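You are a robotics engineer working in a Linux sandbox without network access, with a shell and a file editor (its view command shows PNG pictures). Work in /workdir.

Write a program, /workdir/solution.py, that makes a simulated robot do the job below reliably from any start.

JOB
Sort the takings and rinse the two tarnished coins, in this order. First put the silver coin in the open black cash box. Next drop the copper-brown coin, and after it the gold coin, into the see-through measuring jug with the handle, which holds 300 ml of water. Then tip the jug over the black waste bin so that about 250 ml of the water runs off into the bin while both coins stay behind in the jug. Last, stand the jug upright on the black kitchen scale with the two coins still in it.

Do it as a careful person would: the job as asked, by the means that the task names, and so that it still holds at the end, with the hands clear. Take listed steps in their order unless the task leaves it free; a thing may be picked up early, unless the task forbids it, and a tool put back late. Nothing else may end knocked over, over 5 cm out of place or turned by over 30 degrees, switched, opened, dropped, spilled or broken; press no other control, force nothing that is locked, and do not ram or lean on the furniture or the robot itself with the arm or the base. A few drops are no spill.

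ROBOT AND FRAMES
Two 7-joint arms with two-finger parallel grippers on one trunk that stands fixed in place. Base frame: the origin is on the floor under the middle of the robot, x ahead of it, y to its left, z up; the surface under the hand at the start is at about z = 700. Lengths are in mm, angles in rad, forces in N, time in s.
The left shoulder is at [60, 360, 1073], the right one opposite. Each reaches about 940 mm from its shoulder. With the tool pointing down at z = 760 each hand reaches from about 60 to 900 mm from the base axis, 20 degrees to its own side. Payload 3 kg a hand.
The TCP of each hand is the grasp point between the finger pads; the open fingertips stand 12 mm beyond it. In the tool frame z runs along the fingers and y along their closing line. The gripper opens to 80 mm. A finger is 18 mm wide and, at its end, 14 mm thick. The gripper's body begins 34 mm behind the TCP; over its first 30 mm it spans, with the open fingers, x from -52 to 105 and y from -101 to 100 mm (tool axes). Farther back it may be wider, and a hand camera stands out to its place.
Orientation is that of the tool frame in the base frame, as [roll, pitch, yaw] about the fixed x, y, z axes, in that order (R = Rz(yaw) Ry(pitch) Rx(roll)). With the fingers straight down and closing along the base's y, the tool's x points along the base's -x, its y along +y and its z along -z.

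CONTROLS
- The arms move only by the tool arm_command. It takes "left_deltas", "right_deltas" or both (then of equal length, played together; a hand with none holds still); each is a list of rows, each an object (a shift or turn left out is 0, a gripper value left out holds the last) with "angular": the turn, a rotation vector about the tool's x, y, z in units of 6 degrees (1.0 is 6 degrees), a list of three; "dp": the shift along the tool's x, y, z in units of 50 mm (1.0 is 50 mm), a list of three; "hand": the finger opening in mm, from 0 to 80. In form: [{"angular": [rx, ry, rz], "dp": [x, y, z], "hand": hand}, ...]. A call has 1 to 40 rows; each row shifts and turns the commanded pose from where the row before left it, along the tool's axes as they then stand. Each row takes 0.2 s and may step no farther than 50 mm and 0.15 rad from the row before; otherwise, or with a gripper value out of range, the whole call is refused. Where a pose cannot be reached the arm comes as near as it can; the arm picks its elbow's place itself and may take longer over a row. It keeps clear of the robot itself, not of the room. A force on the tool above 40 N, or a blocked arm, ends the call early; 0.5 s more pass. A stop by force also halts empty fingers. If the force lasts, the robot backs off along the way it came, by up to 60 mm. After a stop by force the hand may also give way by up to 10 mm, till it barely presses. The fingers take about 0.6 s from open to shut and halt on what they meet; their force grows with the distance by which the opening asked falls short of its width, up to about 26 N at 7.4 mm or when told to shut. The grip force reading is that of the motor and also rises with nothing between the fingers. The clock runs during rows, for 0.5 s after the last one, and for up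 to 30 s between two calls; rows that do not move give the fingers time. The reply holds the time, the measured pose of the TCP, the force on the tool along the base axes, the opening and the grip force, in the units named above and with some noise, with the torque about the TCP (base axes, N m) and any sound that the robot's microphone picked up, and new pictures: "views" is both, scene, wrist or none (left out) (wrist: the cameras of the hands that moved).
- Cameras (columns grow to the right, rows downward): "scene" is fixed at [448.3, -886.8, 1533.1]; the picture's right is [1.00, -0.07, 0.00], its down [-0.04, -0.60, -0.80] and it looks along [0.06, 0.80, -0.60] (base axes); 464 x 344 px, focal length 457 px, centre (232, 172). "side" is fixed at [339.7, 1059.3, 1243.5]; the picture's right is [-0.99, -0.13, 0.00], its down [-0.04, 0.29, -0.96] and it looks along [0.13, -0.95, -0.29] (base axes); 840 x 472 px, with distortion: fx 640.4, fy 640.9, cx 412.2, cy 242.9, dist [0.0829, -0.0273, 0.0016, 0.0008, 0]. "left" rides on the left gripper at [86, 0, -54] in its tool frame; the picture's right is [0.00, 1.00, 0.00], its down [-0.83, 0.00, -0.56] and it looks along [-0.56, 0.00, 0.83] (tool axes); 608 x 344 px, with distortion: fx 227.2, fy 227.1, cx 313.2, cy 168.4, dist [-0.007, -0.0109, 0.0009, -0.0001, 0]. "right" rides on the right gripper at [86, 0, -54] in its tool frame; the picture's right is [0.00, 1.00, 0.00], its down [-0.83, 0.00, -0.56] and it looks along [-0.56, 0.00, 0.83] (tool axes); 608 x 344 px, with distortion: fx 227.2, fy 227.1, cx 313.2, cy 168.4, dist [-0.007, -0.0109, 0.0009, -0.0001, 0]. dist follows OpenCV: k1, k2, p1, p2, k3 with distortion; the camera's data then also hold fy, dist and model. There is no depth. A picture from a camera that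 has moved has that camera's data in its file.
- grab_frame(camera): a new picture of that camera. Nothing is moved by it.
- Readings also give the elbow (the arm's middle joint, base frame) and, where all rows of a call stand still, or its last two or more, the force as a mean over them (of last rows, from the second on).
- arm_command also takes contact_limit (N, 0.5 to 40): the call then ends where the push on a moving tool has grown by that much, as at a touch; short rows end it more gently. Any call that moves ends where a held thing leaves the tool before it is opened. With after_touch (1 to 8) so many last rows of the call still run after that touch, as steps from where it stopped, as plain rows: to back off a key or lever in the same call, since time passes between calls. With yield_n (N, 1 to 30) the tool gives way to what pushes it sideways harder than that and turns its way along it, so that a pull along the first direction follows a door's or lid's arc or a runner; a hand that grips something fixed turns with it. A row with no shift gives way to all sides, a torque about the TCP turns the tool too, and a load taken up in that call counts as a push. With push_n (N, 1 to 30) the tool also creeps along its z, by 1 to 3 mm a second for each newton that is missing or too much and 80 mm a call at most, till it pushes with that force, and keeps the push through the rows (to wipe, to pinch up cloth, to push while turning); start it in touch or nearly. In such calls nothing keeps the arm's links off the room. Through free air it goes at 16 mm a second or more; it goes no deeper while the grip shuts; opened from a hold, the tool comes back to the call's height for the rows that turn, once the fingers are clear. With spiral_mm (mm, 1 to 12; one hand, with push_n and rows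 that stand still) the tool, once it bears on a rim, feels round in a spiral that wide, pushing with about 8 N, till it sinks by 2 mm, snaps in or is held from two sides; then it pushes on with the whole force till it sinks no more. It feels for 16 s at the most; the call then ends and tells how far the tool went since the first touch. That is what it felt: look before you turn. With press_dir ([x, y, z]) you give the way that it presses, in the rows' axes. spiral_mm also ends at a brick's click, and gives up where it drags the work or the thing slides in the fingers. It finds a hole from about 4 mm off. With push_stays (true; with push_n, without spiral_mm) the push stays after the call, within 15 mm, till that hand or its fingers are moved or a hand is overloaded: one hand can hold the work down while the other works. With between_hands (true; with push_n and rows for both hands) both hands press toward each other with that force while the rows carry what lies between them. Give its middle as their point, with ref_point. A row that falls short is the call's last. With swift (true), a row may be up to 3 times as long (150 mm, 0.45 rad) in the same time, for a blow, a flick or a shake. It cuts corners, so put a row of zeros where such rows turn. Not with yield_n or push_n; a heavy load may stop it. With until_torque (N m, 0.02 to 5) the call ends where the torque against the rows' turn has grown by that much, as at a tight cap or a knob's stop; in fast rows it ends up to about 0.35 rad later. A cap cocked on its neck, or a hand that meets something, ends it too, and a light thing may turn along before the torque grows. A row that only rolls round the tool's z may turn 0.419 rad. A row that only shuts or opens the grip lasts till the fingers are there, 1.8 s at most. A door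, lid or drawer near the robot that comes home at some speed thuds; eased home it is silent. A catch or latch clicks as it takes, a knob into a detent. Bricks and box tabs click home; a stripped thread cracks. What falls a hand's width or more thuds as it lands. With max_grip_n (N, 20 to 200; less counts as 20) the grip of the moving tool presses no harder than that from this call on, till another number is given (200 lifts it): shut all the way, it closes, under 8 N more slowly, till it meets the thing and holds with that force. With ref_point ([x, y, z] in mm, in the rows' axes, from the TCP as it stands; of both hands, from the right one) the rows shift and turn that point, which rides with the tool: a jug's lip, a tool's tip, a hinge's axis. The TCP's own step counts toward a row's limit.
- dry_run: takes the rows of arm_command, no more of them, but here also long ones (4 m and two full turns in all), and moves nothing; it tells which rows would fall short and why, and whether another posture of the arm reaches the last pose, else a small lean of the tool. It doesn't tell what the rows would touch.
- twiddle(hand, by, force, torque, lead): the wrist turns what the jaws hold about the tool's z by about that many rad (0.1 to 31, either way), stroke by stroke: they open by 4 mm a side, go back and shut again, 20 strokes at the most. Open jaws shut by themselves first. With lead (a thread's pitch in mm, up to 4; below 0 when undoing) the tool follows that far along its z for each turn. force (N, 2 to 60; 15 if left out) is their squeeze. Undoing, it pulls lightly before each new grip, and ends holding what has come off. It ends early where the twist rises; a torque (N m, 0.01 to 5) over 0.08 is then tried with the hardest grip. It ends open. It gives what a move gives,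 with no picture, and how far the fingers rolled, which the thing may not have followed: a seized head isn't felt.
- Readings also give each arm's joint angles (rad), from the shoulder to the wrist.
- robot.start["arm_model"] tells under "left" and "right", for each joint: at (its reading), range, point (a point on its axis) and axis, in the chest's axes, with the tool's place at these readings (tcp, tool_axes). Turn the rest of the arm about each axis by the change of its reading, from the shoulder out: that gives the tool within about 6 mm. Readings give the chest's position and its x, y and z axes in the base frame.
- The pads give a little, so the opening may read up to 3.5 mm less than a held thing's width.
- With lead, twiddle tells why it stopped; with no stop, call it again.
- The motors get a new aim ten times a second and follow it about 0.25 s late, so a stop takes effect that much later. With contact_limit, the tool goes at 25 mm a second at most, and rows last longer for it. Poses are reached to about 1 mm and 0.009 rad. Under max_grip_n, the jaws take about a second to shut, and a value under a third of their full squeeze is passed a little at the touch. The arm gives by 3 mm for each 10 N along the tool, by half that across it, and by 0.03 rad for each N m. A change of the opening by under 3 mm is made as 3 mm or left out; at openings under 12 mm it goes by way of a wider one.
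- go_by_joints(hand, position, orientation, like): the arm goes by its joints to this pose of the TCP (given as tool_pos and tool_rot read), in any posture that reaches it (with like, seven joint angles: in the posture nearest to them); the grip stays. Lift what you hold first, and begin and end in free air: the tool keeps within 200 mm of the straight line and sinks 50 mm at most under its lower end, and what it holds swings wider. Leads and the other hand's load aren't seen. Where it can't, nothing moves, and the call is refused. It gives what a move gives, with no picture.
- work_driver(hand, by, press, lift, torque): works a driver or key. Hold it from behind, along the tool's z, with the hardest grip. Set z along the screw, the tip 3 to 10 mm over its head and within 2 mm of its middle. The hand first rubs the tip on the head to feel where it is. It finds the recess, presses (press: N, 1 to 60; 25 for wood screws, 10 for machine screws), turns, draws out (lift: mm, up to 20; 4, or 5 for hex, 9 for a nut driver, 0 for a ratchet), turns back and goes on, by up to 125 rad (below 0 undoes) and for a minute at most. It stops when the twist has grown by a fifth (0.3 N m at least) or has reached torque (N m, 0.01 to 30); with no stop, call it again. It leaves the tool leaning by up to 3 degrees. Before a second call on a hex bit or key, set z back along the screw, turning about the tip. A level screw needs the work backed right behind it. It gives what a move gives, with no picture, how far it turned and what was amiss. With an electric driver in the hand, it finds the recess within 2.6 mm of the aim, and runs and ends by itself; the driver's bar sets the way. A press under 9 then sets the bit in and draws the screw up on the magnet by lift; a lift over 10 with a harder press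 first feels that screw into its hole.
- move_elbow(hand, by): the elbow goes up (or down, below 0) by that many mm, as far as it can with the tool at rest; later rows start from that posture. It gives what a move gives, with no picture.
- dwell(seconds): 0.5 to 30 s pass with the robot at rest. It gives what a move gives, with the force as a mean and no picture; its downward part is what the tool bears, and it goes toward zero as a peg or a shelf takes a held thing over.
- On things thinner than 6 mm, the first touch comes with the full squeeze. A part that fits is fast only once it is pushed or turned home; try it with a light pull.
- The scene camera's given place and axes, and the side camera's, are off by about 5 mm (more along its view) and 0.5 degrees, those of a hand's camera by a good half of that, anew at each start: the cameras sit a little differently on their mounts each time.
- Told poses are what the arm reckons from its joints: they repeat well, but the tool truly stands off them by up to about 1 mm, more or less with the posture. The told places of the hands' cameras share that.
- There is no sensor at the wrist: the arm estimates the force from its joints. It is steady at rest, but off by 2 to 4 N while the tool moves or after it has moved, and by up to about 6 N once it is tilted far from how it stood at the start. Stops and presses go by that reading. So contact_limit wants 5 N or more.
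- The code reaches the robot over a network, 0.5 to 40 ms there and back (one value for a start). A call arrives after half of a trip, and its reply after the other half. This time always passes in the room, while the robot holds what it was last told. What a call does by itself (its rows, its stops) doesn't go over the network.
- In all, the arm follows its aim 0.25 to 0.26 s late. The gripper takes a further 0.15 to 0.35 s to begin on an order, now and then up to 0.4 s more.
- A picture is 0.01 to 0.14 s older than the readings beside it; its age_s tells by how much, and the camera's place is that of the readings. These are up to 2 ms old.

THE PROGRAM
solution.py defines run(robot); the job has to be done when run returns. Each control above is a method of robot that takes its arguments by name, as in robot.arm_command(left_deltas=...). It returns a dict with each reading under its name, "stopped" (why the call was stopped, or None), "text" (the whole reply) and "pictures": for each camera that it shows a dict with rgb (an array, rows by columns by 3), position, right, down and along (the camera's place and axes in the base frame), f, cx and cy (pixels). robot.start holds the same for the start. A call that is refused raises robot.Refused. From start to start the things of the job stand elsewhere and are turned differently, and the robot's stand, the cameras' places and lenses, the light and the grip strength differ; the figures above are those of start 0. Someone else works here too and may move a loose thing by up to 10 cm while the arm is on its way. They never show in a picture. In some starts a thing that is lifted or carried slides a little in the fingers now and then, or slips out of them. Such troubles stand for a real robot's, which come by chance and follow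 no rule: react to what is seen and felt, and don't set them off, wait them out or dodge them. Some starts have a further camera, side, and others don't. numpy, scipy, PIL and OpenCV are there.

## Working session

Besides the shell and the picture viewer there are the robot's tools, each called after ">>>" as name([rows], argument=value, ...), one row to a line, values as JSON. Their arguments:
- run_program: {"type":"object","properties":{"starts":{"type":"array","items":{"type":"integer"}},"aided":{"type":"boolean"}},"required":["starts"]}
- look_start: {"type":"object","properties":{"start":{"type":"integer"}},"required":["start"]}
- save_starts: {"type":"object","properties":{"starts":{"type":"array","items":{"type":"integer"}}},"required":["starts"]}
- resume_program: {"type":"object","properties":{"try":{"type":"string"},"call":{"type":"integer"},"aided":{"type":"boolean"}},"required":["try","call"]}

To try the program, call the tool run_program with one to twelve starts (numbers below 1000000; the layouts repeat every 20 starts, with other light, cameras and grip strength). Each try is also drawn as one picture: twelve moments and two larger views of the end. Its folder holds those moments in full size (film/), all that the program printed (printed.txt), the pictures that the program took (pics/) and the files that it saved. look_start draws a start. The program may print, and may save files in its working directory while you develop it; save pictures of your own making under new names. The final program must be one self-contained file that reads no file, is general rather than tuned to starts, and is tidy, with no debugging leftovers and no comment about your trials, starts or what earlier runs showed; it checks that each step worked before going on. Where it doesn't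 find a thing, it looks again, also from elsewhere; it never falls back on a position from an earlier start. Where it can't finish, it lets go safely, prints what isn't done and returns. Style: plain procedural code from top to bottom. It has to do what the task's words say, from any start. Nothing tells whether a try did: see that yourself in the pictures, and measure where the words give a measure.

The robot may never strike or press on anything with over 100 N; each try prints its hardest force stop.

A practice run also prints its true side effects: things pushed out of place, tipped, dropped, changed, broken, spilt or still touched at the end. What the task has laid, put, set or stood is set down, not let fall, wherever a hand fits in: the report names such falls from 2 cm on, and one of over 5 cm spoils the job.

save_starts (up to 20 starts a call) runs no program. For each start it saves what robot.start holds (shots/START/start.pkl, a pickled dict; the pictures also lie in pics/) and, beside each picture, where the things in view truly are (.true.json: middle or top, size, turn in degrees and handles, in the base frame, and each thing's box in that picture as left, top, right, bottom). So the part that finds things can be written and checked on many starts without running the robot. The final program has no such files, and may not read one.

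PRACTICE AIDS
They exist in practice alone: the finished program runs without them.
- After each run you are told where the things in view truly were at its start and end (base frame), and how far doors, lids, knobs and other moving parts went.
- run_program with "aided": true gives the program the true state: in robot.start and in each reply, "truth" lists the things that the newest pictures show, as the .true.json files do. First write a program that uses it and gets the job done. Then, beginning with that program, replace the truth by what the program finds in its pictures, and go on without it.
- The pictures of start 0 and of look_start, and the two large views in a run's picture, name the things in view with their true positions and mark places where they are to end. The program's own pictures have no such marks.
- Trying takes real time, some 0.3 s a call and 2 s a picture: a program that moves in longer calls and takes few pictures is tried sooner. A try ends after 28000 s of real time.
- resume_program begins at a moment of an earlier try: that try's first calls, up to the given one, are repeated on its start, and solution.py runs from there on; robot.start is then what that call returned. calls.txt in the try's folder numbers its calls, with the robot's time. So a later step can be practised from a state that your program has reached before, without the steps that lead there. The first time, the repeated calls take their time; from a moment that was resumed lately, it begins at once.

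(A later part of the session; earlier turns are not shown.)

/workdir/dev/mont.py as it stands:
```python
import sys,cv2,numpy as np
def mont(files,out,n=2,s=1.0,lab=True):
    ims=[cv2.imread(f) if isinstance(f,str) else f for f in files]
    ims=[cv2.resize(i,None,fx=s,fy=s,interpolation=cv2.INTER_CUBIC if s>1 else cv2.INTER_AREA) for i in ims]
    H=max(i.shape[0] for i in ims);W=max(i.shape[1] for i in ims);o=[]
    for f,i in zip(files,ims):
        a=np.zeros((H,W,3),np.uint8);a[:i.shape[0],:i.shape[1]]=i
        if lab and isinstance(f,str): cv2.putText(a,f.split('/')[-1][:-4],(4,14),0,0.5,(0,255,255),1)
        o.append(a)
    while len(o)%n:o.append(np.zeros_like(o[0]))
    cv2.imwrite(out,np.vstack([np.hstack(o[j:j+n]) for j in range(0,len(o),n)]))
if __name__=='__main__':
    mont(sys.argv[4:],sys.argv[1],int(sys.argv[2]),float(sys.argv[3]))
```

```bash
cd /workdir; cat dev/p4_plan.py
```

```text
# ---------------------------------------------------------------- planning

def toward_shoulder(w, hand, place):
    return heading(bearing(w["arm"][hand]["shoulder"] - place))


def merits(w, hand, paths, balls, ignore, wanted_gap=25.0):
    return merit(*rate_paths(w, hand, paths, balls, ignore)[1:], wanted_gap)


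def best_of(options, values):
    return values.max(), options[np.argmax(values)]


def pinch_pose(place, yaw, lean):
    """The fingertips on the bench at both sides of a coin, which lies by their lowest edge if they lean."""
    slant = abs(lean)
    ahead = 12 * np.sin(slant) - 9 * np.cos(slant) + np.interp(slant, [0, 0.1, 0.17, 0.35], [9, 4.5, 2, 0.3])
    depth = 12 * np.cos(slant) + 9 * np.sin(slant)
    return at_height(place, BENCH + depth) - np.sign(lean) * ahead * heading(yaw), tool_down(yaw, lean)


def release_pose(w, vessel, spot, yaw, lean):
    """The tool with a coin on the floor of the cash box or in the mouth of the jug."""
    place = w["things"][vessel]
    pose = pinch_pose(place + about("z", place[2]) @ [*spot, 0], yaw, lean)
    return raised(pose, 2 if vessel == "box" else JUG_HEIGHT - 24)


def plan_release(w, hand, vessel, held_lean):
    """Where and how to let go of a coin: (merit, (spot, yaw, lean))."""
    if vessel == "box":
        along = w["things"]["box"][2]
        spots = [(x, y) for x in (0, -35, 35, -70, 70) for y in (0, -20, -38)]
        options = [(spot, along + yaw, held_lean) for spot in spots for yaw in turns(12)]
        costs = [np.hypot(*spot) / 300 + 0.1 * abs(np.cos(yaw - along)) for spot, yaw, _ in options]
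    else:
        options = [((0, 0), yaw, lean) for yaw in turns(24) for lean in (0, 0.2, -0.2)]
        costs = [abs(lean) for _, _, lean in options]
    poses = [release_pose(w, vessel, *option) for option in options]
    paths = [[raised(pose, 110), raised(pose, 50), pose] for pose in poses]
    ignore = ("tray",) if vessel == "box" else ("jug",)
    return best_of(options, merits(w, hand, paths, hand_balls(34), ignore) - costs)


def plan_pinch(w, name, vessel):
    """The hand, yaw and lean with the most room for taking a coin to its vessel."""
    options = [(yaw, lean) for yaw in turns(48) for lean in (0, 0.1, -0.1, 0.17, -0.17, 0.26, -0.26, 0.38, -0.38)]
    poses = [pinch_pose(w["things"][name], *option) for option in options]
    paths = [[backed_off(pose, back) for back in (130, 80, 35, 0)] for pose in poses]
    costs = [1.6 * abs(lean) for _, lean in options]
    plans = []
    for hand in HANDS:
        value, (yaw, lean) = best_of(options, merits(w, hand, paths, hand_balls(COIN_OPENING), (name,), 18.0) - costs)
        plans.append((value + 0.5 * plan_release(w, hand, vessel, lean)[0], hand, yaw, lean))
    return max(plans)


def holding(grip, base, turn):
    """The tool's pose that puts the jug's base and axes there; a grip is the tool's pose in the jug's frame."""
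    return base + turn @ grip[0], turn @ grip[1]


def pour_pose(w, hand, grip, way, tilt):
    """The tool with the jug tilted: its foot above the bin's rim, its lip over the bin once water can run."""
    yaw, short = way
    turn = about("z", yaw) @ about("y", -tilt)
    short *= 1 + 3.0 * max(0.0, 1 - tilt / np.radians(50))
    height = BENCH + BIN_HEIGHT + 29 + max(0.0, -(turn @ ([-50, 0, 0] - JUG_LIP))[2])
    lip = at_height(w["things"]["bin"], height) + short * toward_shoulder(w, hand, w["things"]["bin"])
    return holding(grip, lip + 10 * heading(yaw) - turn @ JUG_LIP, turn)


def plan_pour(w, hand, grip):
    """How to tip the jug over the bin: (merit, (the handle's yaw, the stream's way short of the middle))."""
    options = [(yaw, short) for yaw in turns(24) for short in (0, 20, 40, 55, 68, 80)]
    paths = [[pour_pose(w, hand, grip, way, tilt) for tilt in np.radians([0, 25, 50, 60, 70, 80])] for way in options]
    costs = [(short / 100) ** 2 for _, short in options]
    return best_of(options, merits(w, hand, paths, hand_balls(50, grip), ("jug",), 20.0) - costs)


def standing_merits(w, hand, grip, stands):
    """The merit of taking or leaving the jug at each (base, yaw)."""
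    poses = [holding(grip, base, about("z", yaw)) for base, yaw in stands]
    paths = [[raised(pose, 70), pose, backed_off(pose, 70)] for pose in poses]
    return merits(w, hand, paths, hand_balls(JUG_OPENING), ("jug",))


def plan_weighing(w, hand, grip):
    """How to stand the jug on the scale: (merit, (base, yaw))."""
    pan = at_height(w["things"]["scale"], BENCH + SCALE_HEIGHT)
    stands = [(pan + short * toward_shoulder(w, hand, pan), yaw) for yaw in turns(36) for short in (0, 8, 16)]
    costs = [(np.linalg.norm(base - pan) / 30) ** 2 for base, _ in stands]
    return best_of(stands, standing_merits(w, hand, grip, stands) - costs)


def plan_grips(w, to_pour):
    """Each way to hold the jug, one finger inside the rim and one outside the handle, with its merit for the rest."""
    plans = []
    for hand in HANDS:
        for lean in (0, 0.09, 0.17, 0.24):
            for side in (1, -1):
                grip = JUG_GRIP, about("y", lean) @ tool_down(side * np.pi / 2)
                value = plan_weighing(w, hand, grip)[0]
                if to_pour:
                    value = max(value, -REGRIP_COST) + plan_pour(w, hand, grip)[0]
                plans.append((value - 1.5 * lean, hand, grip))
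    return sorted(plans, key=lambda plan: -plan[0])


def plan_restand(w, held, wanted):
    """How to stand the jug back on the bench so that another grip can take it: (merit, (base, yaw))."""
    stands = [(at_height(w["things"]["jug"], BENCH), yaw) for yaw in turns(36)]
    return best_of(stands, standing_merits(w, *held, stands) + standing_merits(w, *wanted, stands))
```

```bash
cd /workdir; cat dev/p5_job.py; cat dev/hook_log.py; cat dev/hook_truth.py
```

```text
# ---------------------------------------------------------------- the coins

def holds_coin(w, hand, name):
    return -4.0 < opening(w, hand) - COIN_WIDTH[name] < 0.4


def pick_up_coin(w, name, vessel):
    """Pinch the coin by its edge and lift it; (hand, lean), or None if it is to be tried afresh."""
    _, hand, yaw, lean = plan_pinch(w, name, vessel)
    park(w, other_hand(hand))
    set_opening(w, hand, COIN_OPENING)
    pose = pinch_pose(w["things"][name], yaw, lean)
    if not travel(w, hand, backed_off(pose, 130)):
        return None
    if check_place(w, hand, "jug") > 8 and np.linalg.norm(w["things"]["jug"][:2] - pose[0][:2]) < 260:
        return None
    for back, leeway in ((130, 15), (28, 8)):
        if not reach(w, hand, [backed_off(pose, back)], step=25) or check_place(w, hand, name) > leeway:
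            move(w, hand, [backed_off(pose, 130)], step=25)
            return None
        pose = pinch_pose(w["things"][name], yaw, lean)
    reach(w, hand, [backed_off(pose, 7)], step=8, within=0.7)
    if touch_down(w, hand, raised(pose, -7)) and tool_pose(w, hand)[0][2] < pose[0][2] + 1.5:
        set_opening(w, hand, 0)
        if holds_coin(w, hand, name):
            move(w, hand, [backed_off(pose, 12)], step=4)
        if holds_coin(w, hand, name):
            w["coin"] = hand, name
            move(w, hand, [backed_off(pose, 70)], step=15)
            return hand, lean
        set_opening(w, hand, COIN_OPENING)
    move(w, hand, [backed_off(pose, 130)], step=25)
    return None


def fall_risk(w, name, vessel):
    """A cost for ways on which a coin that slipped would be lost: off the bench, or in the wrong vessel."""
    bench = cv2.convexHull(np.float32([place[:2] for place in w["things"].values()]))
    traps = [(w["things"][trap][:2], radius) for trap, radius in (("jug", 85), ("bin", 150)) if trap != vessel]

    def risk(points):
        off = [max(0, -cv2.pointPolygonTest(bench, (p[0], p[1]), True)) for p in points]
        over = [np.any(np.linalg.norm(points[:, :2] - middle, axis=1) < radius) for middle, radius in traps]
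        return np.mean(off) / 150 + 0.4 * sum(over)
    return risk


def deliver_coin(w, hand, name, vessel, lean):
    """Lay the held coin in the cash box or drop it into the jug; False if it left the fingers before."""
    for _ in range(TRIES):
        if not holds_coin(w, hand, name):
            return False
        way = plan_release(w, hand, vessel, lean)[1]
        path = route(w, hand, raised(release_pose(w, vessel, *way), 110), hand_balls(25), (name,), BENCH + 80,
                     fall_risk(w, name, vessel))
        if path is None:
            raise Failed(f"there is no clear way to the {vessel}")
        arrived = reach(w, hand, path, step=30)
        if not holds_coin(w, hand, name):
            return False
        if not arrived or check_place(w, hand, vessel) > 15:
            continue
        pose = release_pose(w, vessel, *way)
        arrived = reach(w, hand, [raised(pose, 50)], step=20)
        if arrived and check_place(w, hand, vessel) < 8:
            pose = release_pose(w, vessel, *way)
            if vessel == "box":
                arrived = reach(w, hand, [raised(pose, 18)], step=12) and touch_down(w, hand, raised(pose, -8))
                arrived = arrived and tool_pose(w, hand)[0][2] < pose[0][2] + 14
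            else:
                arrived = reach(w, hand, [pose], step=12)
        else:
            arrived = False
        held = holds_coin(w, hand, name)
        if arrived and held:
            set_opening(w, hand, COIN_WIDTH[name] + 11)
            call(w, "dwell", seconds=0.5)
        move(w, hand, [raised(pose, 110)], step=20)
        if arrived or not held:
            return held
    raise Failed(f"the {name} coin could not be brought to the {vessel}")


def move_coin(w, name, vessel):
    for _ in range(2 * TRIES):
        taken = pick_up_coin(w, name, vessel)
        if taken is None:
            continue
        hand, lean = taken
        released = deliver_coin(w, hand, name, vessel, lean)
        w["coin"] = None
        if coin_arrived(w, hand, name, vessel, released):
            del w["things"][name]
            return
    raise Failed(f"the {name} coin could not be picked up")


# ---------------------------------------------------------------- the jug

def holds_jug(w, hand):
    return 40 < opening(w, hand) < 60


def jug_frame(w):
    """The base and axes of the jug in the hand."""
    hand, (p, R) = w["held"]
    tcp, axes = tool_pose(w, hand)
    return tcp - axes @ R.T @ p, axes @ R.T


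def take_jug(w, hand, grip):
    """Grip the jug where it stands and lift it; False if it is to be tried afresh."""
    def grip_pose():
        return holding(grip, at_height(w["things"]["jug"], BENCH), about("z", w["things"]["jug"][2]))

    park(w, other_hand(hand))
    set_opening(w, hand, JUG_OPENING)
    pose = grip_pose()
    if not travel(w, hand, backed_off(pose, 130)):
        return False
    for back, leeway in ((130, 15), (62, 8)):
        if not reach(w, hand, [backed_off(pose, back)], step=25) or check_place(w, hand, "jug") > leeway:
            return False
        pose = grip_pose()
    reach(w, hand, [backed_off(pose, 58)], step=10, within=1.0)
    if move(w, hand, [pose], step=5, contact_limit=8) and pose_error(w, hand, pose) < 5:
        set_opening(w, hand, 0)
        if holds_jug(w, hand):
            move(w, hand, [raised(pose, 12)], step=3)
        if holds_jug(w, hand):
            w["held"] = hand, grip
            move(w, hand, [raised(pose, 70)], step=10)
            return check_grip(w)
        set_opening(w, hand, JUG_OPENING)
    move(w, hand, [backed_off(pose, 130)], step=15)
    return False


def carry_jug(w, goal):
    hand, grip = w["held"]
    path = route(w, hand, goal, hand_balls(50, grip), ("jug",), BENCH + JUG_GRIP[2] + 100)
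    if path is None:
        raise Failed("there is no clear way for the jug")
    arrived = reach(w, hand, path, step=25, turn=0.09, within=4)
    if not check_grip(w):
        raise Failed("the jug slipped out of the fingers")
    return arrived


def stand_jug(w, base, yaw):
    """Lower the jug from above this place till it stands, let go and draw the fingers out."""
    hand, grip = w["held"]
    pose = holding(grip, base, about("z", yaw))
    reach(w, hand, [raised(pose, 26)], step=12, turn=0.05)
    if not touch_down(w, hand, raised(pose, -10)) or tool_pose(w, hand)[0][2] > pose[0][2] + 22:
        move(w, hand, [raised(pose, 70)], step=12)
        return False
    for width in (opening(w, hand) + 6, JUG_OPENING):
        set_opening(w, hand, width)
    w["held"] = None
    w["things"]["jug"], w["jug_base"] = np.array([base[0], base[1], yaw]), base[2]
    move(w, hand, [backed_off(pose, 62), raised(backed_off(pose, 70), 60)], step=12)
    return True


def restand_jug(w, wanted):
    """Stand the held jug back on the bench, turned to suit the grip wanted next."""
    base, yaw = plan_restand(w, w["held"], wanted)[1]
    for _ in range(TRIES):
        if carry_jug(w, raised(holding(w["held"][1], base, about("z", yaw)), 70)) and stand_jug(w, base, yaw):
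            return
    raise Failed("the jug could not be stood back on the bench")


def get_jug(w, to_pour):
    """End with the jug in a grip that suits what is left to do, by way of another grip if need be."""
    for _ in range(2 * TRIES):
        plans = plan_grips(w, to_pour)
        if w["held"]:
            restand_jug(w, plans[0][1:])
        stand = [(at_height(w["things"]["jug"], BENCH), w["things"]["jug"][2])]
        taking = np.array([standing_merits(w, hand, grip, stand)[0] for _, hand, grip in plans])
        totals = taking + [value for value, _, _ in plans]
        if totals.max() < plans[0][0] + taking.max() - 2 * REGRIP_COST:
            take_jug(w, *plans[np.argmax(taking)][1:])
        elif take_jug(w, *plans[np.argmax(totals)][1:]):
            return
    raise Failed("the jug could not be picked up")


def jug_tilt(w):
    return np.arcsin(jug_frame(w)[1][2, 0])


def tip_jug(w, way, tilt, turn):
    """Turn the jug about its lip to this tilt."""
    hand, grip = w["held"]
    tilts = np.linspace(jug_tilt(w), tilt, 12)[1:]
    return reach(w, hand, [pour_pose(w, hand, grip, way, t) for t in tilts], step=20, turn=turn, within=1.0)


def pour_off(w):
    get_jug(w, to_pour=True)
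    hand = w["held"][0]
    for _ in range(TRIES):
        way = plan_pour(w, *w["held"])[1]
        if carry_jug(w, pour_pose(w, *w["held"], way, 0.0)) and check_place(w, hand, "bin") < 15:
            if tip_jug(w, way, np.radians(46), 0.05) and check_grip(w) and check_place(w, hand, "bin") < 15:
                break
            tip_jug(w, way, 0.0, 0.07)
    else:
        raise Failed("the jug could not be brought over the bin")
    final = np.radians(np.interp(WATER_ML - POUR_ML, KEPT_ML, KEPT_TILT))
    for tilt in (np.radians(62), np.radians(72), final):
        if not (tip_jug(w, way, tilt, 0.015) and check_grip(w)):
            break
    if w["held"] and jug_tilt(w) < final - 0.015:
        tip_jug(w, way, final, 0.015)
    call(w, "dwell", seconds=5)
    if not w["held"]:
        raise Failed("the jug slipped out of the fingers")
    poured = WATER_ML - np.interp(-np.degrees(jug_tilt(w)), -np.array(KEPT_TILT), KEPT_ML)
    tip_jug(w, way, np.radians(50), 0.04)
    tip_jug(w, way, 0.0, 0.07)
    if abs(poured - POUR_ML) > 30:
        raise Failed(f"about {poured:.0f} ml ran off")


def weigh_jug(w):
    for _ in range(TRIES):
        if not w["held"] or plan_weighing(w, *w["held"])[0] < -2 * REGRIP_COST:
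            get_jug(w, to_pour=False)
        hand = w["held"][0]
        base, yaw = plan_weighing(w, *w["held"])[1]
        pan = w["things"]["scale"].copy()
        if not carry_jug(w, raised(holding(w["held"][1], base, about("z", yaw)), 70)):
            continue
        if check_place(w, hand, "scale") < 15 and stand_jug(w, base + at_height(w["things"]["scale"] - pan, 0), yaw):
            check_place(w, hand, "jug")
            if np.linalg.norm(w["things"]["jug"][:2] - w["things"]["scale"][:2]) < 30:
                return
            raise Failed("the jug does not stand on the middle of the scale")
    raise Failed("the jug could not be stood on the scale")


# ---------------------------------------------------------------- the job

def let_go_safely(w):
    """Set what is held down where it was taken."""
    if w["held"]:
        restand_jug(w, w["held"])
    if w["coin"] and holds_coin(w, *w["coin"]):
        hand, name = w["coin"]
        _, _, yaw, lean = plan_pinch(w, name, "jug")
        pose = pinch_pose(w["things"][name], yaw, lean)
        if travel(w, hand, backed_off(pose, 130)) and reach(w, hand, [backed_off(pose, 12)], step=20):
            touch_down(w, hand, raised(pose, -7))
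            set_opening(w, hand, COIN_OPENING)
            move(w, hand, [backed_off(pose, 130)], step=25)


def run(robot):
    w = {"robot": robot, "now": dict(robot.start), "arm": {hand: read_arm(robot.start, hand) for hand in HANDS},
         "things": {}, "jug_base": BENCH, "held": None, "coin": None}
    steps = [("finding the things", survey, ()),
             ("the silver coin into the cash box", move_coin, ("silver", "box")),
             ("the copper coin into the jug", move_coin, ("copper", "jug")),
             ("the gold coin into the jug", move_coin, ("gold", "jug")),
             ("pouring the water off", pour_off, ()),
             ("the jug onto the scale", weigh_jug, ())]
    try:
        while steps:
            _, step, arguments = steps[0]
            step(w, *arguments)
            print("Done:", steps.pop(0)[0])
    except (Failed, robot.Refused) as reason:
        print(f"Stopped, as {reason}. Not done:", "; ".join(name for name, _, _ in steps))
        try:
            let_go_safely(w)
        except (Failed, robot.Refused) as reason:
            print(f"What is held could not be set down, as {reason}.")
    if not w["held"]:
        for hand in sorted(HANDS, key=lambda hand: -pose_error(w, hand, w["arm"][hand]["rest"])):
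            park(w, hand)


# ======================= DEV LOGGING
import pickle
DEV = {'truth': {}, 'raw': {}, 'log': [], 'txt': open('trace.txt', 'w'), 'n': 0}
def T(*a):
    print(*a, file=DEV['txt'], flush=True)
def note_truth(reply, w):
    tr = reply.get('truth')
    if not tr: return
    tr = tr['things'] if isinstance(tr, dict) else tr
    for t in tr:
        n = t['name']; yaw = np.radians(t.get('yaw', 0)); k = None
        if n == 'coin':
            k = {21: 'silver', 26: 'copper', 23: 'gold'}[int(round(max(t['size'][:2])))]; v = np.array([*t['centre'][:2], 0.])
        elif n == 'measuring jug':
            k = 'jug'; v = np.array([t['centre'][0] - 14.2 * np.cos(yaw), t['centre'][1] - 14.2 * np.sin(yaw), yaw])
        elif n == 'waste bin': k = 'bin'; v = np.array([*t['centre'][:2], 0.])
        elif n == 'cash box': k = 'box'; v = np.array([*t['centre'][:2], yaw])
        elif n == 'kitchen scale pan': k = 'scale'; v = np.array([*t['top'][:2], yaw])
        if k:
            old = DEV['truth'].get(k)
            if old is not None and np.linalg.norm(old[:2] - v[:2]) > 2.5:
                T('   TRUTH', k, 'moved', np.round(old[:2]), '->', np.round(v[:2]), t.get('centre'), t.get('yaw'), t.get('tilt'))
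            DEV['truth'][k] = v; DEV['raw'][k] = dict(t, when=w['now']['time_s'])
_call = call
def call(w, control, **arguments):
    reply = _call(w, control, **arguments)
    note_truth(reply, w); DEV['n'] += 1
    if control != 'grab_frame':
        import inspect
        who = '<'.join(f.function for f in inspect.stack(0)[1:5])
        h = arguments.get('hand') or next((k[:-7] for k in arguments if k.endswith('_deltas')), None)
        n = w['now']
        if h: T(DEV['n'], n['time_s'], who, h, len(arguments.get(h + '_deltas', [])), n[h + '_tool_pos'], n[h + '_tool_rot'], 'F', n[h + '_ft_force'], 'w', n[h + '_grip_width'], 'q', np.round(n[h + '_joint angles'], 2).tolist(), reply['stopped'] or '', [l for l in reply['text'].split('\n') if 'sound' in l.lower()] or '')
    return reply
def log_look(w, tag, hand, name, pictures, result=None):
    pics = {c: dict(p, rgb=cv2.imencode('.png', p['rgb'])[1]) for c, p in pictures.items()}
    now = {k: v for k, v in w['now'].items() if k not in ('pictures', 'text', 'truth')}
    state = {k: v for k, v in w.items() if k not in ('robot', 'now')}
    with open('looks.pkl', 'ab') as f:
        pickle.dump(dict(tag=tag, hand=hand, name=name, pictures=pics, now=now, state=state, truth=DEV['truth'], raw=DEV['raw'], result=result), f)


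# ======================= DEV TRUTH STUBS
def grab(w, cameras):
    return {c: call(w, 'grab_frame', camera=c)['pictures'][c] for c in cameras}
def survey(w):
    note_truth(w['robot'].start, w)
    log_look(w, 'start', None, None, w['robot'].start['pictures'])
    park(w, 'right')
    for hand, poses in (('left', [(420, 120, 1200, 0.1, -0.25), (660, 260, 1190, -0.1, -0.2)]), ('right', [(400, -220, 1200, -0.1, -0.25), (640, -150, 1160, 0.0, -0.25)])):
        for x, y, z, yaw, lean in poses:
            travel(w, hand, (np.array([x, y, z], float), tool_down(yaw, lean)))
            log_look(w, 'survey', hand, None, grab(w, [hand]))
        park(w, hand)
    log_look(w, 'parked', None, None, grab(w, ['scene', 'left', 'right']))
    w['things'] = {k: v.copy() for k, v in DEV['truth'].items()}
def check_place(w, hand, name):
    pics = grab(w, [hand] if name in COIN_WIDTH else [hand, 'scene', other_hand(hand)])
    log_look(w, 'check', hand, name, pics)
    old = w['things'][name]; new = DEV['truth'][name].copy(); w['things'][name] = new
    d = np.linalg.norm(new[:2] - old[:2]) + (0 if name in COIN_WIDTH else 80 * abs(wrap(new[2] - old[2])))
    T('  check', name, round(d, 1))
    return d
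def check_grip(w):
    hand = w['held'][0]
    log_look(w, 'grip', hand, 'jug', grab(w, [hand]))
    base, axes = jug_frame(w); t = DEV['raw']['jug']
    T('  grip: expected centre', np.round(base + axes @ [14.2, 0, 72.5]), 'yaw %.0f tilt %.1f' % (np.degrees(bearing(axes[:, 0])), np.degrees(np.arccos(min(1, axes[2, 2])))), 'true', t['centre'], t['yaw'], t['tilt'])
    if not holds_jug(w, hand): w['held'] = None
    return w['held'] is not None
def coin_arrived(w, hand, name, vessel, released):
    log_look(w, 'arrived', hand, name, grab(w, [hand, 'scene']))
    if not released:
        p = at_height(tool_pose(w, hand)[0], BENCH); yaw = None
        set_opening(w, hand, 80)
        for _ in range(2):
            yaw = go_and_look(w, hand, p, yaw)
            log_look(w, 'lost', hand, name, grab(w, [hand]))
    t = DEV['raw'][name]; T('  arrived', name, released, t['centre'], t['tilt'], t['when'])
    if released or (t['centre'][2] > 703 and np.linalg.norm(DEV['truth'][name][:2] - w['things'][vessel][:2]) < 90): return True
    w['things'][name] = DEV['truth'][name].copy()
    return False
```

```bash
cd /workdir; cat dev/lk.py dev/lm.py dev/truth.py dev/t2.py dev/cam.py; ls -la runs/*/looks.pkl; ls shots/0 shots/0/pics; cat shots/0/pics/*scene*.true.json | head -c 3000
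```

```text
import pickle,cv2,numpy as np,glob,sys
def looks(run):
    out=[]
    with open(f'/workdir/runs/{run}/looks.pkl','rb') as f:
        while True:
            try: out.append(pickle.load(f))
            except EOFError: break
    return out
def pics(L):
    return {c:dict(p,rgb=cv2.imdecode(p['rgb'],1)) for c,p in L['pictures'].items()}
def state(L):
    import copy
    w=copy.deepcopy(L['state']); w['now']=dict(L['now']); w['robot']=None; return w
# montage of the looks of a run: lm.py run out scale cols [tags] [cams]
from lk import *
from mont import mont
run,out,sc,n=sys.argv[1:5]; tags=sys.argv[5].split(',') if len(sys.argv)>5 else None; cams=sys.argv[6] if len(sys.argv)>6 else 'all'
ims=[]
for i,L in enumerate(looks(run)):
    key=f"{L['tag']}:{L['name']}"
    if tags and not any(t in key or t==str(i) for t in tags): continue
    for c,p in pics(L).items():
        if cams=='own' and c!=L['hand']: continue
        im=p['rgb'][:,:,::-1].copy(); cv2.putText(im,f"{i} {key} {c}",(4,14),0,0.5,(0,255,255),1); ims.append(im)
mont(ims,out,int(n),float(sc))
import json,glob,pickle,numpy as np
def to_things(lst):
    T={}
    for t in lst:
        n=t['name']; yaw=np.radians(t.get('yaw',0))
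        if n=='coin':
            k={21:'silver',26:'copper',23:'gold'}[int(round(max(t['size'][:2])))]
            T[k]=np.array([*t['centre'][:2],0.])
        elif n=='measuring jug':
            T['jug']=np.array([t['centre'][0]-14.2*np.cos(yaw),t['centre'][1]-14.2*np.sin(yaw),yaw])
        elif n=='waste bin': T['bin']=np.array([*t['centre'][:2],0.])
        elif n=='cash box': T['box']=np.array([*t['centre'][:2],yaw])
        elif n=='kitchen scale pan': T['scale']=np.array([*t['top'][:2],yaw])
    return T
def layout(s):
    T={}
    for f in glob.glob(f'/workdir/shots/{s}/pics/*.true.json'):
        T.update(to_things(json.load(open(f))['things']))
    return T,pickle.load(open(f'/workdir/shots/{s}/start.pkl','rb'))
if __name__=='__main__':
    for s in range(20):
        T,st=layout(s)
        print(s,' '.join(f"{k}({v[0]:.0f},{v[1]:.0f}"+(f",{np.degrees(v[2]):.0f})" if k in('jug','box','scale') else ')') for k,v in sorted(T.items())), list(st['pictures']), st['chest position'])
import sys,time; sys.path.insert(0,'/workdir/dev')
from truth import *
exec(''.join(open('/workdir/dev/'+f).read() for f in ('p1_head.py','p2_motion.py','p4_plan.py')))
def mk(s):
    T,st=layout(s)
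    w={'robot':None,'now':dict(st),'arm':{h:read_arm(st,h) for h in HANDS},'things':T,'jug_base':BENCH}
    for h in HANDS:
        side=np.sign(w['arm'][h]['shoulder'][1])
        q,e=inverse(w['arm'][h],np.array([[400.0, side * 520, BENCH + 560]]), tool_down(-side * 0.9, 0.1)[None])
        w['now'][h+'_joint angles']=q[0]
    return w
if __name__=='__main__':
  for s in map(int,sys.argv[1:]):
    w=mk(s); t=time.time(); o=''
    for n,v in (('silver','box'),('copper','jug'),('gold','jug')):
        m,h,yaw,lean=plan_pinch(w,n,v); r=plan_release(w,h,v,lean)
        pose=pinch_pose(w['things'][n],yaw,lean)
        _,e,g=rate_paths(w,h,[[backed_off(pose, back) for back in (130, 80, 35, 0)]],hand_balls(42),(n,))
        o+=f' {n} {m:.2f} {h[0]} y{np.degrees(yaw):.0f} l{lean} e{e[0]:.2f} g{g[0]:.0f} rel{r[0]:.2f} |'
        del w['things'][n]
    print(s,o,round(time.time()-t,1))
import numpy as np, cv2, json
def load(path):
    c=json.load(open(path+'.json'))
    for k in ('position','right','down','along'): c[k]=np.array(c[k],float)
    c['rgb']=cv2.imread(path+'.png')[:,:,::-1].copy()
    return c
def proj(c,P):
    d=np.asarray(P,float)-c['position']
    z=d@c['along']; x=d@c['right']/z; y=d@c['down']/z
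    if 'dist' in c:
        k1,k2,p1,p2,k3=c['dist']; r2=x*x+y*y; k=1+k1*r2+k2*r2*r2+k3*r2**3
        x,y=x*k+2*p1*x*y+p2*(r2+2*x*x), y*k+p1*(r2+2*y*y)+2*p2*x*y
    return np.stack([c['cx']+c['f']*x,c['cy']+c.get('fy',c['f'])*y],-1)
def ray(c,uv):
    K=np.array([[c['f'],0,c['cx']],[0,c.get('fy',c['f']),c['cy']],[0,0,1]])
    n=cv2.undistortPoints(np.array(uv,float).reshape(-1,1,2),K,np.array(c.get('dist',[0]*5),float)).reshape(-1,2)
    return n[:,:1]*c['right']+n[:,1:]*c['down']+c['along']
def onplane(c,uv,p0,n):
    d=ray(c,uv); t=((np.array(p0)-c['position'])@n)/(d@n); return c['position']+d*t[:,None]
-rw-r--r-- 1 agent agent 18719531 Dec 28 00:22 runs/008_start0/looks.pkl
-rw-r--r-- 1 agent agent 21767434 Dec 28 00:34 runs/009_start1/looks.pkl
-rw-r--r-- 1 agent agent 21604954 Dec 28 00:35 runs/009_start10/looks.pkl
-rw-r--r-- 1 agent agent 16858314 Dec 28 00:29 runs/009_start13/looks.pkl
-rw-r--r-- 1 agent agent 16175537 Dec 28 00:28 runs/009_start2/looks.pkl
-rw-r--r-- 1 agent agent 22174813 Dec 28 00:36 runs/009_start3/looks.pkl
-rw-r--r-- 1 agent agent 20011386 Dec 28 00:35 runs/009_start4/looks.pkl
-rw-r--r-- 1 agent agent 25851169 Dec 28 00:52 runs/010_start22/looks.pkl
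-rw-r--r-- 1 agent agent 20860031 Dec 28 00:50 runs/010_start25/looks.pkl
-rw-r--r-- 1 agent agent 23255997 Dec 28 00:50 runs/010_start26/looks.pkl
-rw-r--r-- 1 agent agent 20583112 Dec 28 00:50 runs/010_start27/looks.pkl
-rw-r--r-- 1 agent agent 23591139 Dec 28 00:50 runs/010_start29/looks.pkl
-rw-r--r-- 1 agent agent 10756093 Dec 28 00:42 runs/010_start31/looks.pkl
-rw-r--r-- 1 agent agent 20911051 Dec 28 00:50 runs/010_start32/looks.pkl
-rw-r--r-- 1 agent agent 25746258 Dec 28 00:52 runs/010_start36/looks.pkl
shots/0:
pics
start.pkl

shots/0/pics:
000_left.json
000_left.png
000_left.true.json
000_right.json
000_right.png
000_right.true.json
000_scene.json
000_scene.png
000_scene.true.json
000_side.json
000_side.png
000_side.true.json
{"time_s": 0.0, "things": [{"name": "coin", "centre": [390.0, -129.0, 701.0], "size": [21.0, 21.0, 2.0], "yaw": -98.0, "tilt": 0, "foot_top_z": [700.0, 702.0], "box": [180, 259, 189, 267]}, {"name": "cash box", "centre": [773.0, -312.0, 726.0], "size": [250.0, 168.0, 53.0], "yaw": -177.0, "tilt": 0, "foot_top_z": [700.0, 753.0], "box": [302, 268, 432, 344]}, {"name": "coin", "centre": [405.0, -250.0, 701.0], "size": [26.0, 26.0, 2.0], "yaw": -90.0, "tilt": 0, "foot_top_z": [700.0, 702.0], "box": [185, 300, 197, 310]}, {"name": "measuring jug", "centre": [520.0, -50.0, 772.0], "size": [173.0, 120.0, 145.0], "yaw": 130.0, "tilt": 0, "foot_top_z": [700.0, 845.0], "handles": [[468.0, 12.0, 780.0]], "box": [210, 180, 267, 254]}, {"name": "coin", "centre": [405.0, 150.0, 701.0], "size": [23.0, 23.0, 2.0], "yaw": -90.0, "tilt": 0, "foot_top_z": [700.0, 702.0], "box": [187, 186, 195, 191]}, {"name": "waste bin", "centre": [510.0, 350.0, 835.0], "size": [240.0, 240.0, 270.0], "yaw": -90.0, "tilt": 0, "foot_top_z": [700.0, 970.0], "box": [181, 54,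 265, 166]}, {"name": "kitchen scale pan", "top": [778.0, 80.0, 718.0], "size": [146.0, 140.0], "yaw": -90.0}]}
```

View /workdir/start0/pics/000_scene.png

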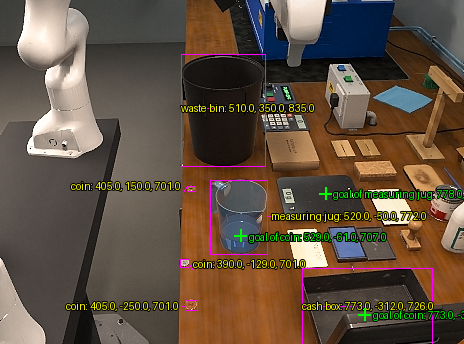

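```bash
cd /workdir/dev; cat mont.py; python3 lm.py 010_start27 ../v/a.png 1.0 3 start,survey,parked; python3 lm.py 010_start22 ../v/b.png 1.0 3 start,survey,parked; python3 truth.py
```

```text
import sys,cv2,numpy as np
def mont(files,out,n=2,s=1.0,lab=True):
    ims=[cv2.imread(f) if isinstance(f,str) else f for f in files]
    ims=[cv2.resize(i,None,fx=s,fy=s,interpolation=cv2.INTER_CUBIC if s>1 else cv2.INTER_AREA) for i in ims]
    H=max(i.shape[0] for i in ims);W=max(i.shape[1] for i in ims);o=[]
    for f,i in zip(files,ims):
        a=np.zeros((H,W,3),np.uint8);a[:i.shape[0],:i.shape[1]]=i
        if lab and isinstance(f,str): cv2.putText(a,f.split('/')[-1][:-4],(4,14),0,0.5,(0,255,255),1)
        o.append(a)
    while len(o)%n:o.append(np.zeros_like(o[0]))
    cv2.imwrite(out,np.vstack([np.hstack(o[j:j+n]) for j in range(0,len(o),n)]))
if __name__=='__main__':
    mont(sys.argv[4:],sys.argv[1],int(sys.argv[2]),float(sys.argv[3]))
0 bin(510,350) box(773,-312,-177) copper(405,-250) gold(405,150) jug(529,-61,130) scale(778,80,-90) silver(390,-129) ['scene', 'right', 'left', 'side'] [0.2, 0.0, 1072.9]
1 bin(820,311) box(540,-311,-35) copper(322,-39) gold(605,244) jug(512,-20,48) scale(819,-69,-135) silver(401,26) ['scene', 'right', 'left', 'side'] [0.0, -0.1, 1073.1]
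2 bin(891,382) box(595,-269,144) copper(420,54) gold(656,313) jug(549,45,-35) scale(890,1,-135) silver(449,88) ['scene', 'right', 'left', 'side'] [0.0, -0.0, 1073.3]
3 bin(856,417) box(570,-250,-46) copper(392,81) gold(640,350) jug(584,105,46) scale(854,37,-135) silver(461,153) ['scene', 'right', 'left', 'side'] [0.1, -0.1, 1072.7]
4 bin(856,417) box(603,-239,-23) copper(334,40) gold(640,350) jug(570,97,134) scale(854,37,-135) silver(447,167) ['scene', 'right', 'left', 'side'] [-0.0, 0.0, 1073.0]
5 bin(820,311) box(520,-336,149) copper(338,-25) gold(605,244) jug(529,28,-51) scale(819,-69,-135) silver(394,26) ['scene', 'right', 'left', 'side'] [0.1, 0.1, 1072.9]
6 bin(560,300) box(803,-319,9) copper(455,-300) gold(455,100) jug(547,-114,-66) scale(828,30,-90) silver(447,-190) ['scene', 'right', 'left', 'side'] [-0.0, -0.2, 1073.1]
7 bin(820,311) box(566,-332,135) copper(324,-52) gold(605,244) jug(514,-6,-9) scale(819,-69,-135) silver(378,18) ['scene', 'right', 'left', 'side'] [0.1, 0.1, 1073.1]
8 bin(510,350) box(661,-253,180) copper(405,-250) gold(405,150) jug(524,-62,65) scale(778,80,-90) silver(394,-138) ['scene', 'right', 'left', 'side'] [0.0, 0.0, 1072.8]
9 bin(820,311) box(566,-318,-53) copper(305,-76) gold(594,239) jug(480,-28,15) scale(819,-69,-135) silver(378,18) ['scene', 'right', 'left', 'side'] [0.1, -0.0, 1073.0]
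10 bin(510,350) box(730,-303,31) copper(411,-187) gold(405,150) jug(520,-51,-90) scale(778,80,-90) silver(410,-107) ['scene', 'right', 'left', 'side'] [-0.1, 0.1, 1073.0]
11 bin(820,311) box(547,-349,131) copper(369,1) gold(605,244) jug(544,21,-135) scale(819,-69,-135) silver(453,79) ['scene', 'right', 'left', 'side'] [0.2, -0.0, 1072.8]
12 bin(856,417) box(549,-204,-131) copper(416,124) gold(640,350) jug(552,118,-51) scale(854,37,-135) silver(448,152) ['scene', 'right', 'left', 'side'] [0.1, 0.2, 1073.0]
13 bin(560,300) box(815,-368,-169) copper(464,-286) gold(467,92) jug(578,-187,-93) scale(828,30,-90) silver(455,-220) ['scene', 'right', 'left', 'side'] [0.0, -0.1, 1072.9]
14 bin(560,300) box(766,-344,-161) copper(472,-271) gold(455,100) jug(591,-110,-172) scale(828,30,-90) silver(466,-195) ['scene', 'right', 'left', 'side'] [-0.1, 0.1, 1072.8]
15 bin(856,346) box(525,-236,139) copper(357,-4) gold(640,279) jug(569,18,117) scale(854,-34,-135) silver(380,35) ['scene', 'right', 'left', 'side'] [0.1, -0.0, 1072.9]
16 bin(891,311) box(624,-302,-36) copper(392,-39) gold(675,244) jug(602,18,-44) scale(890,-69,-135) silver(466,49) ['scene', 'right', 'left', 'side'] [-0.0, -0.0, 1073.0]
17 bin(891,382) box(541,-168,-54) copper(416,36) gold(675,315) jug(602,88,61) scale(890,1,-135) silver(515,161) ['scene', 'right', 'left', 'side'] [-0.1, -0.3, 1073.1]
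18 bin(510,350) box(672,-305,-17) copper(392,-188) gold(405,150) jug(520,-51,-90) scale(778,80,-90) silver(398,-128) ['scene', 'right', 'left', 'side'] [0.0, 0.1, 1072.9]
19 bin(856,417) box(539,-209,-43) copper(357,67) gold(631,332) jug(564,98,83) scale(854,37,-135) silver(414,124) ['scene', 'right', 'left', 'side'] [-0.1, -0.2, 1073.1]
```

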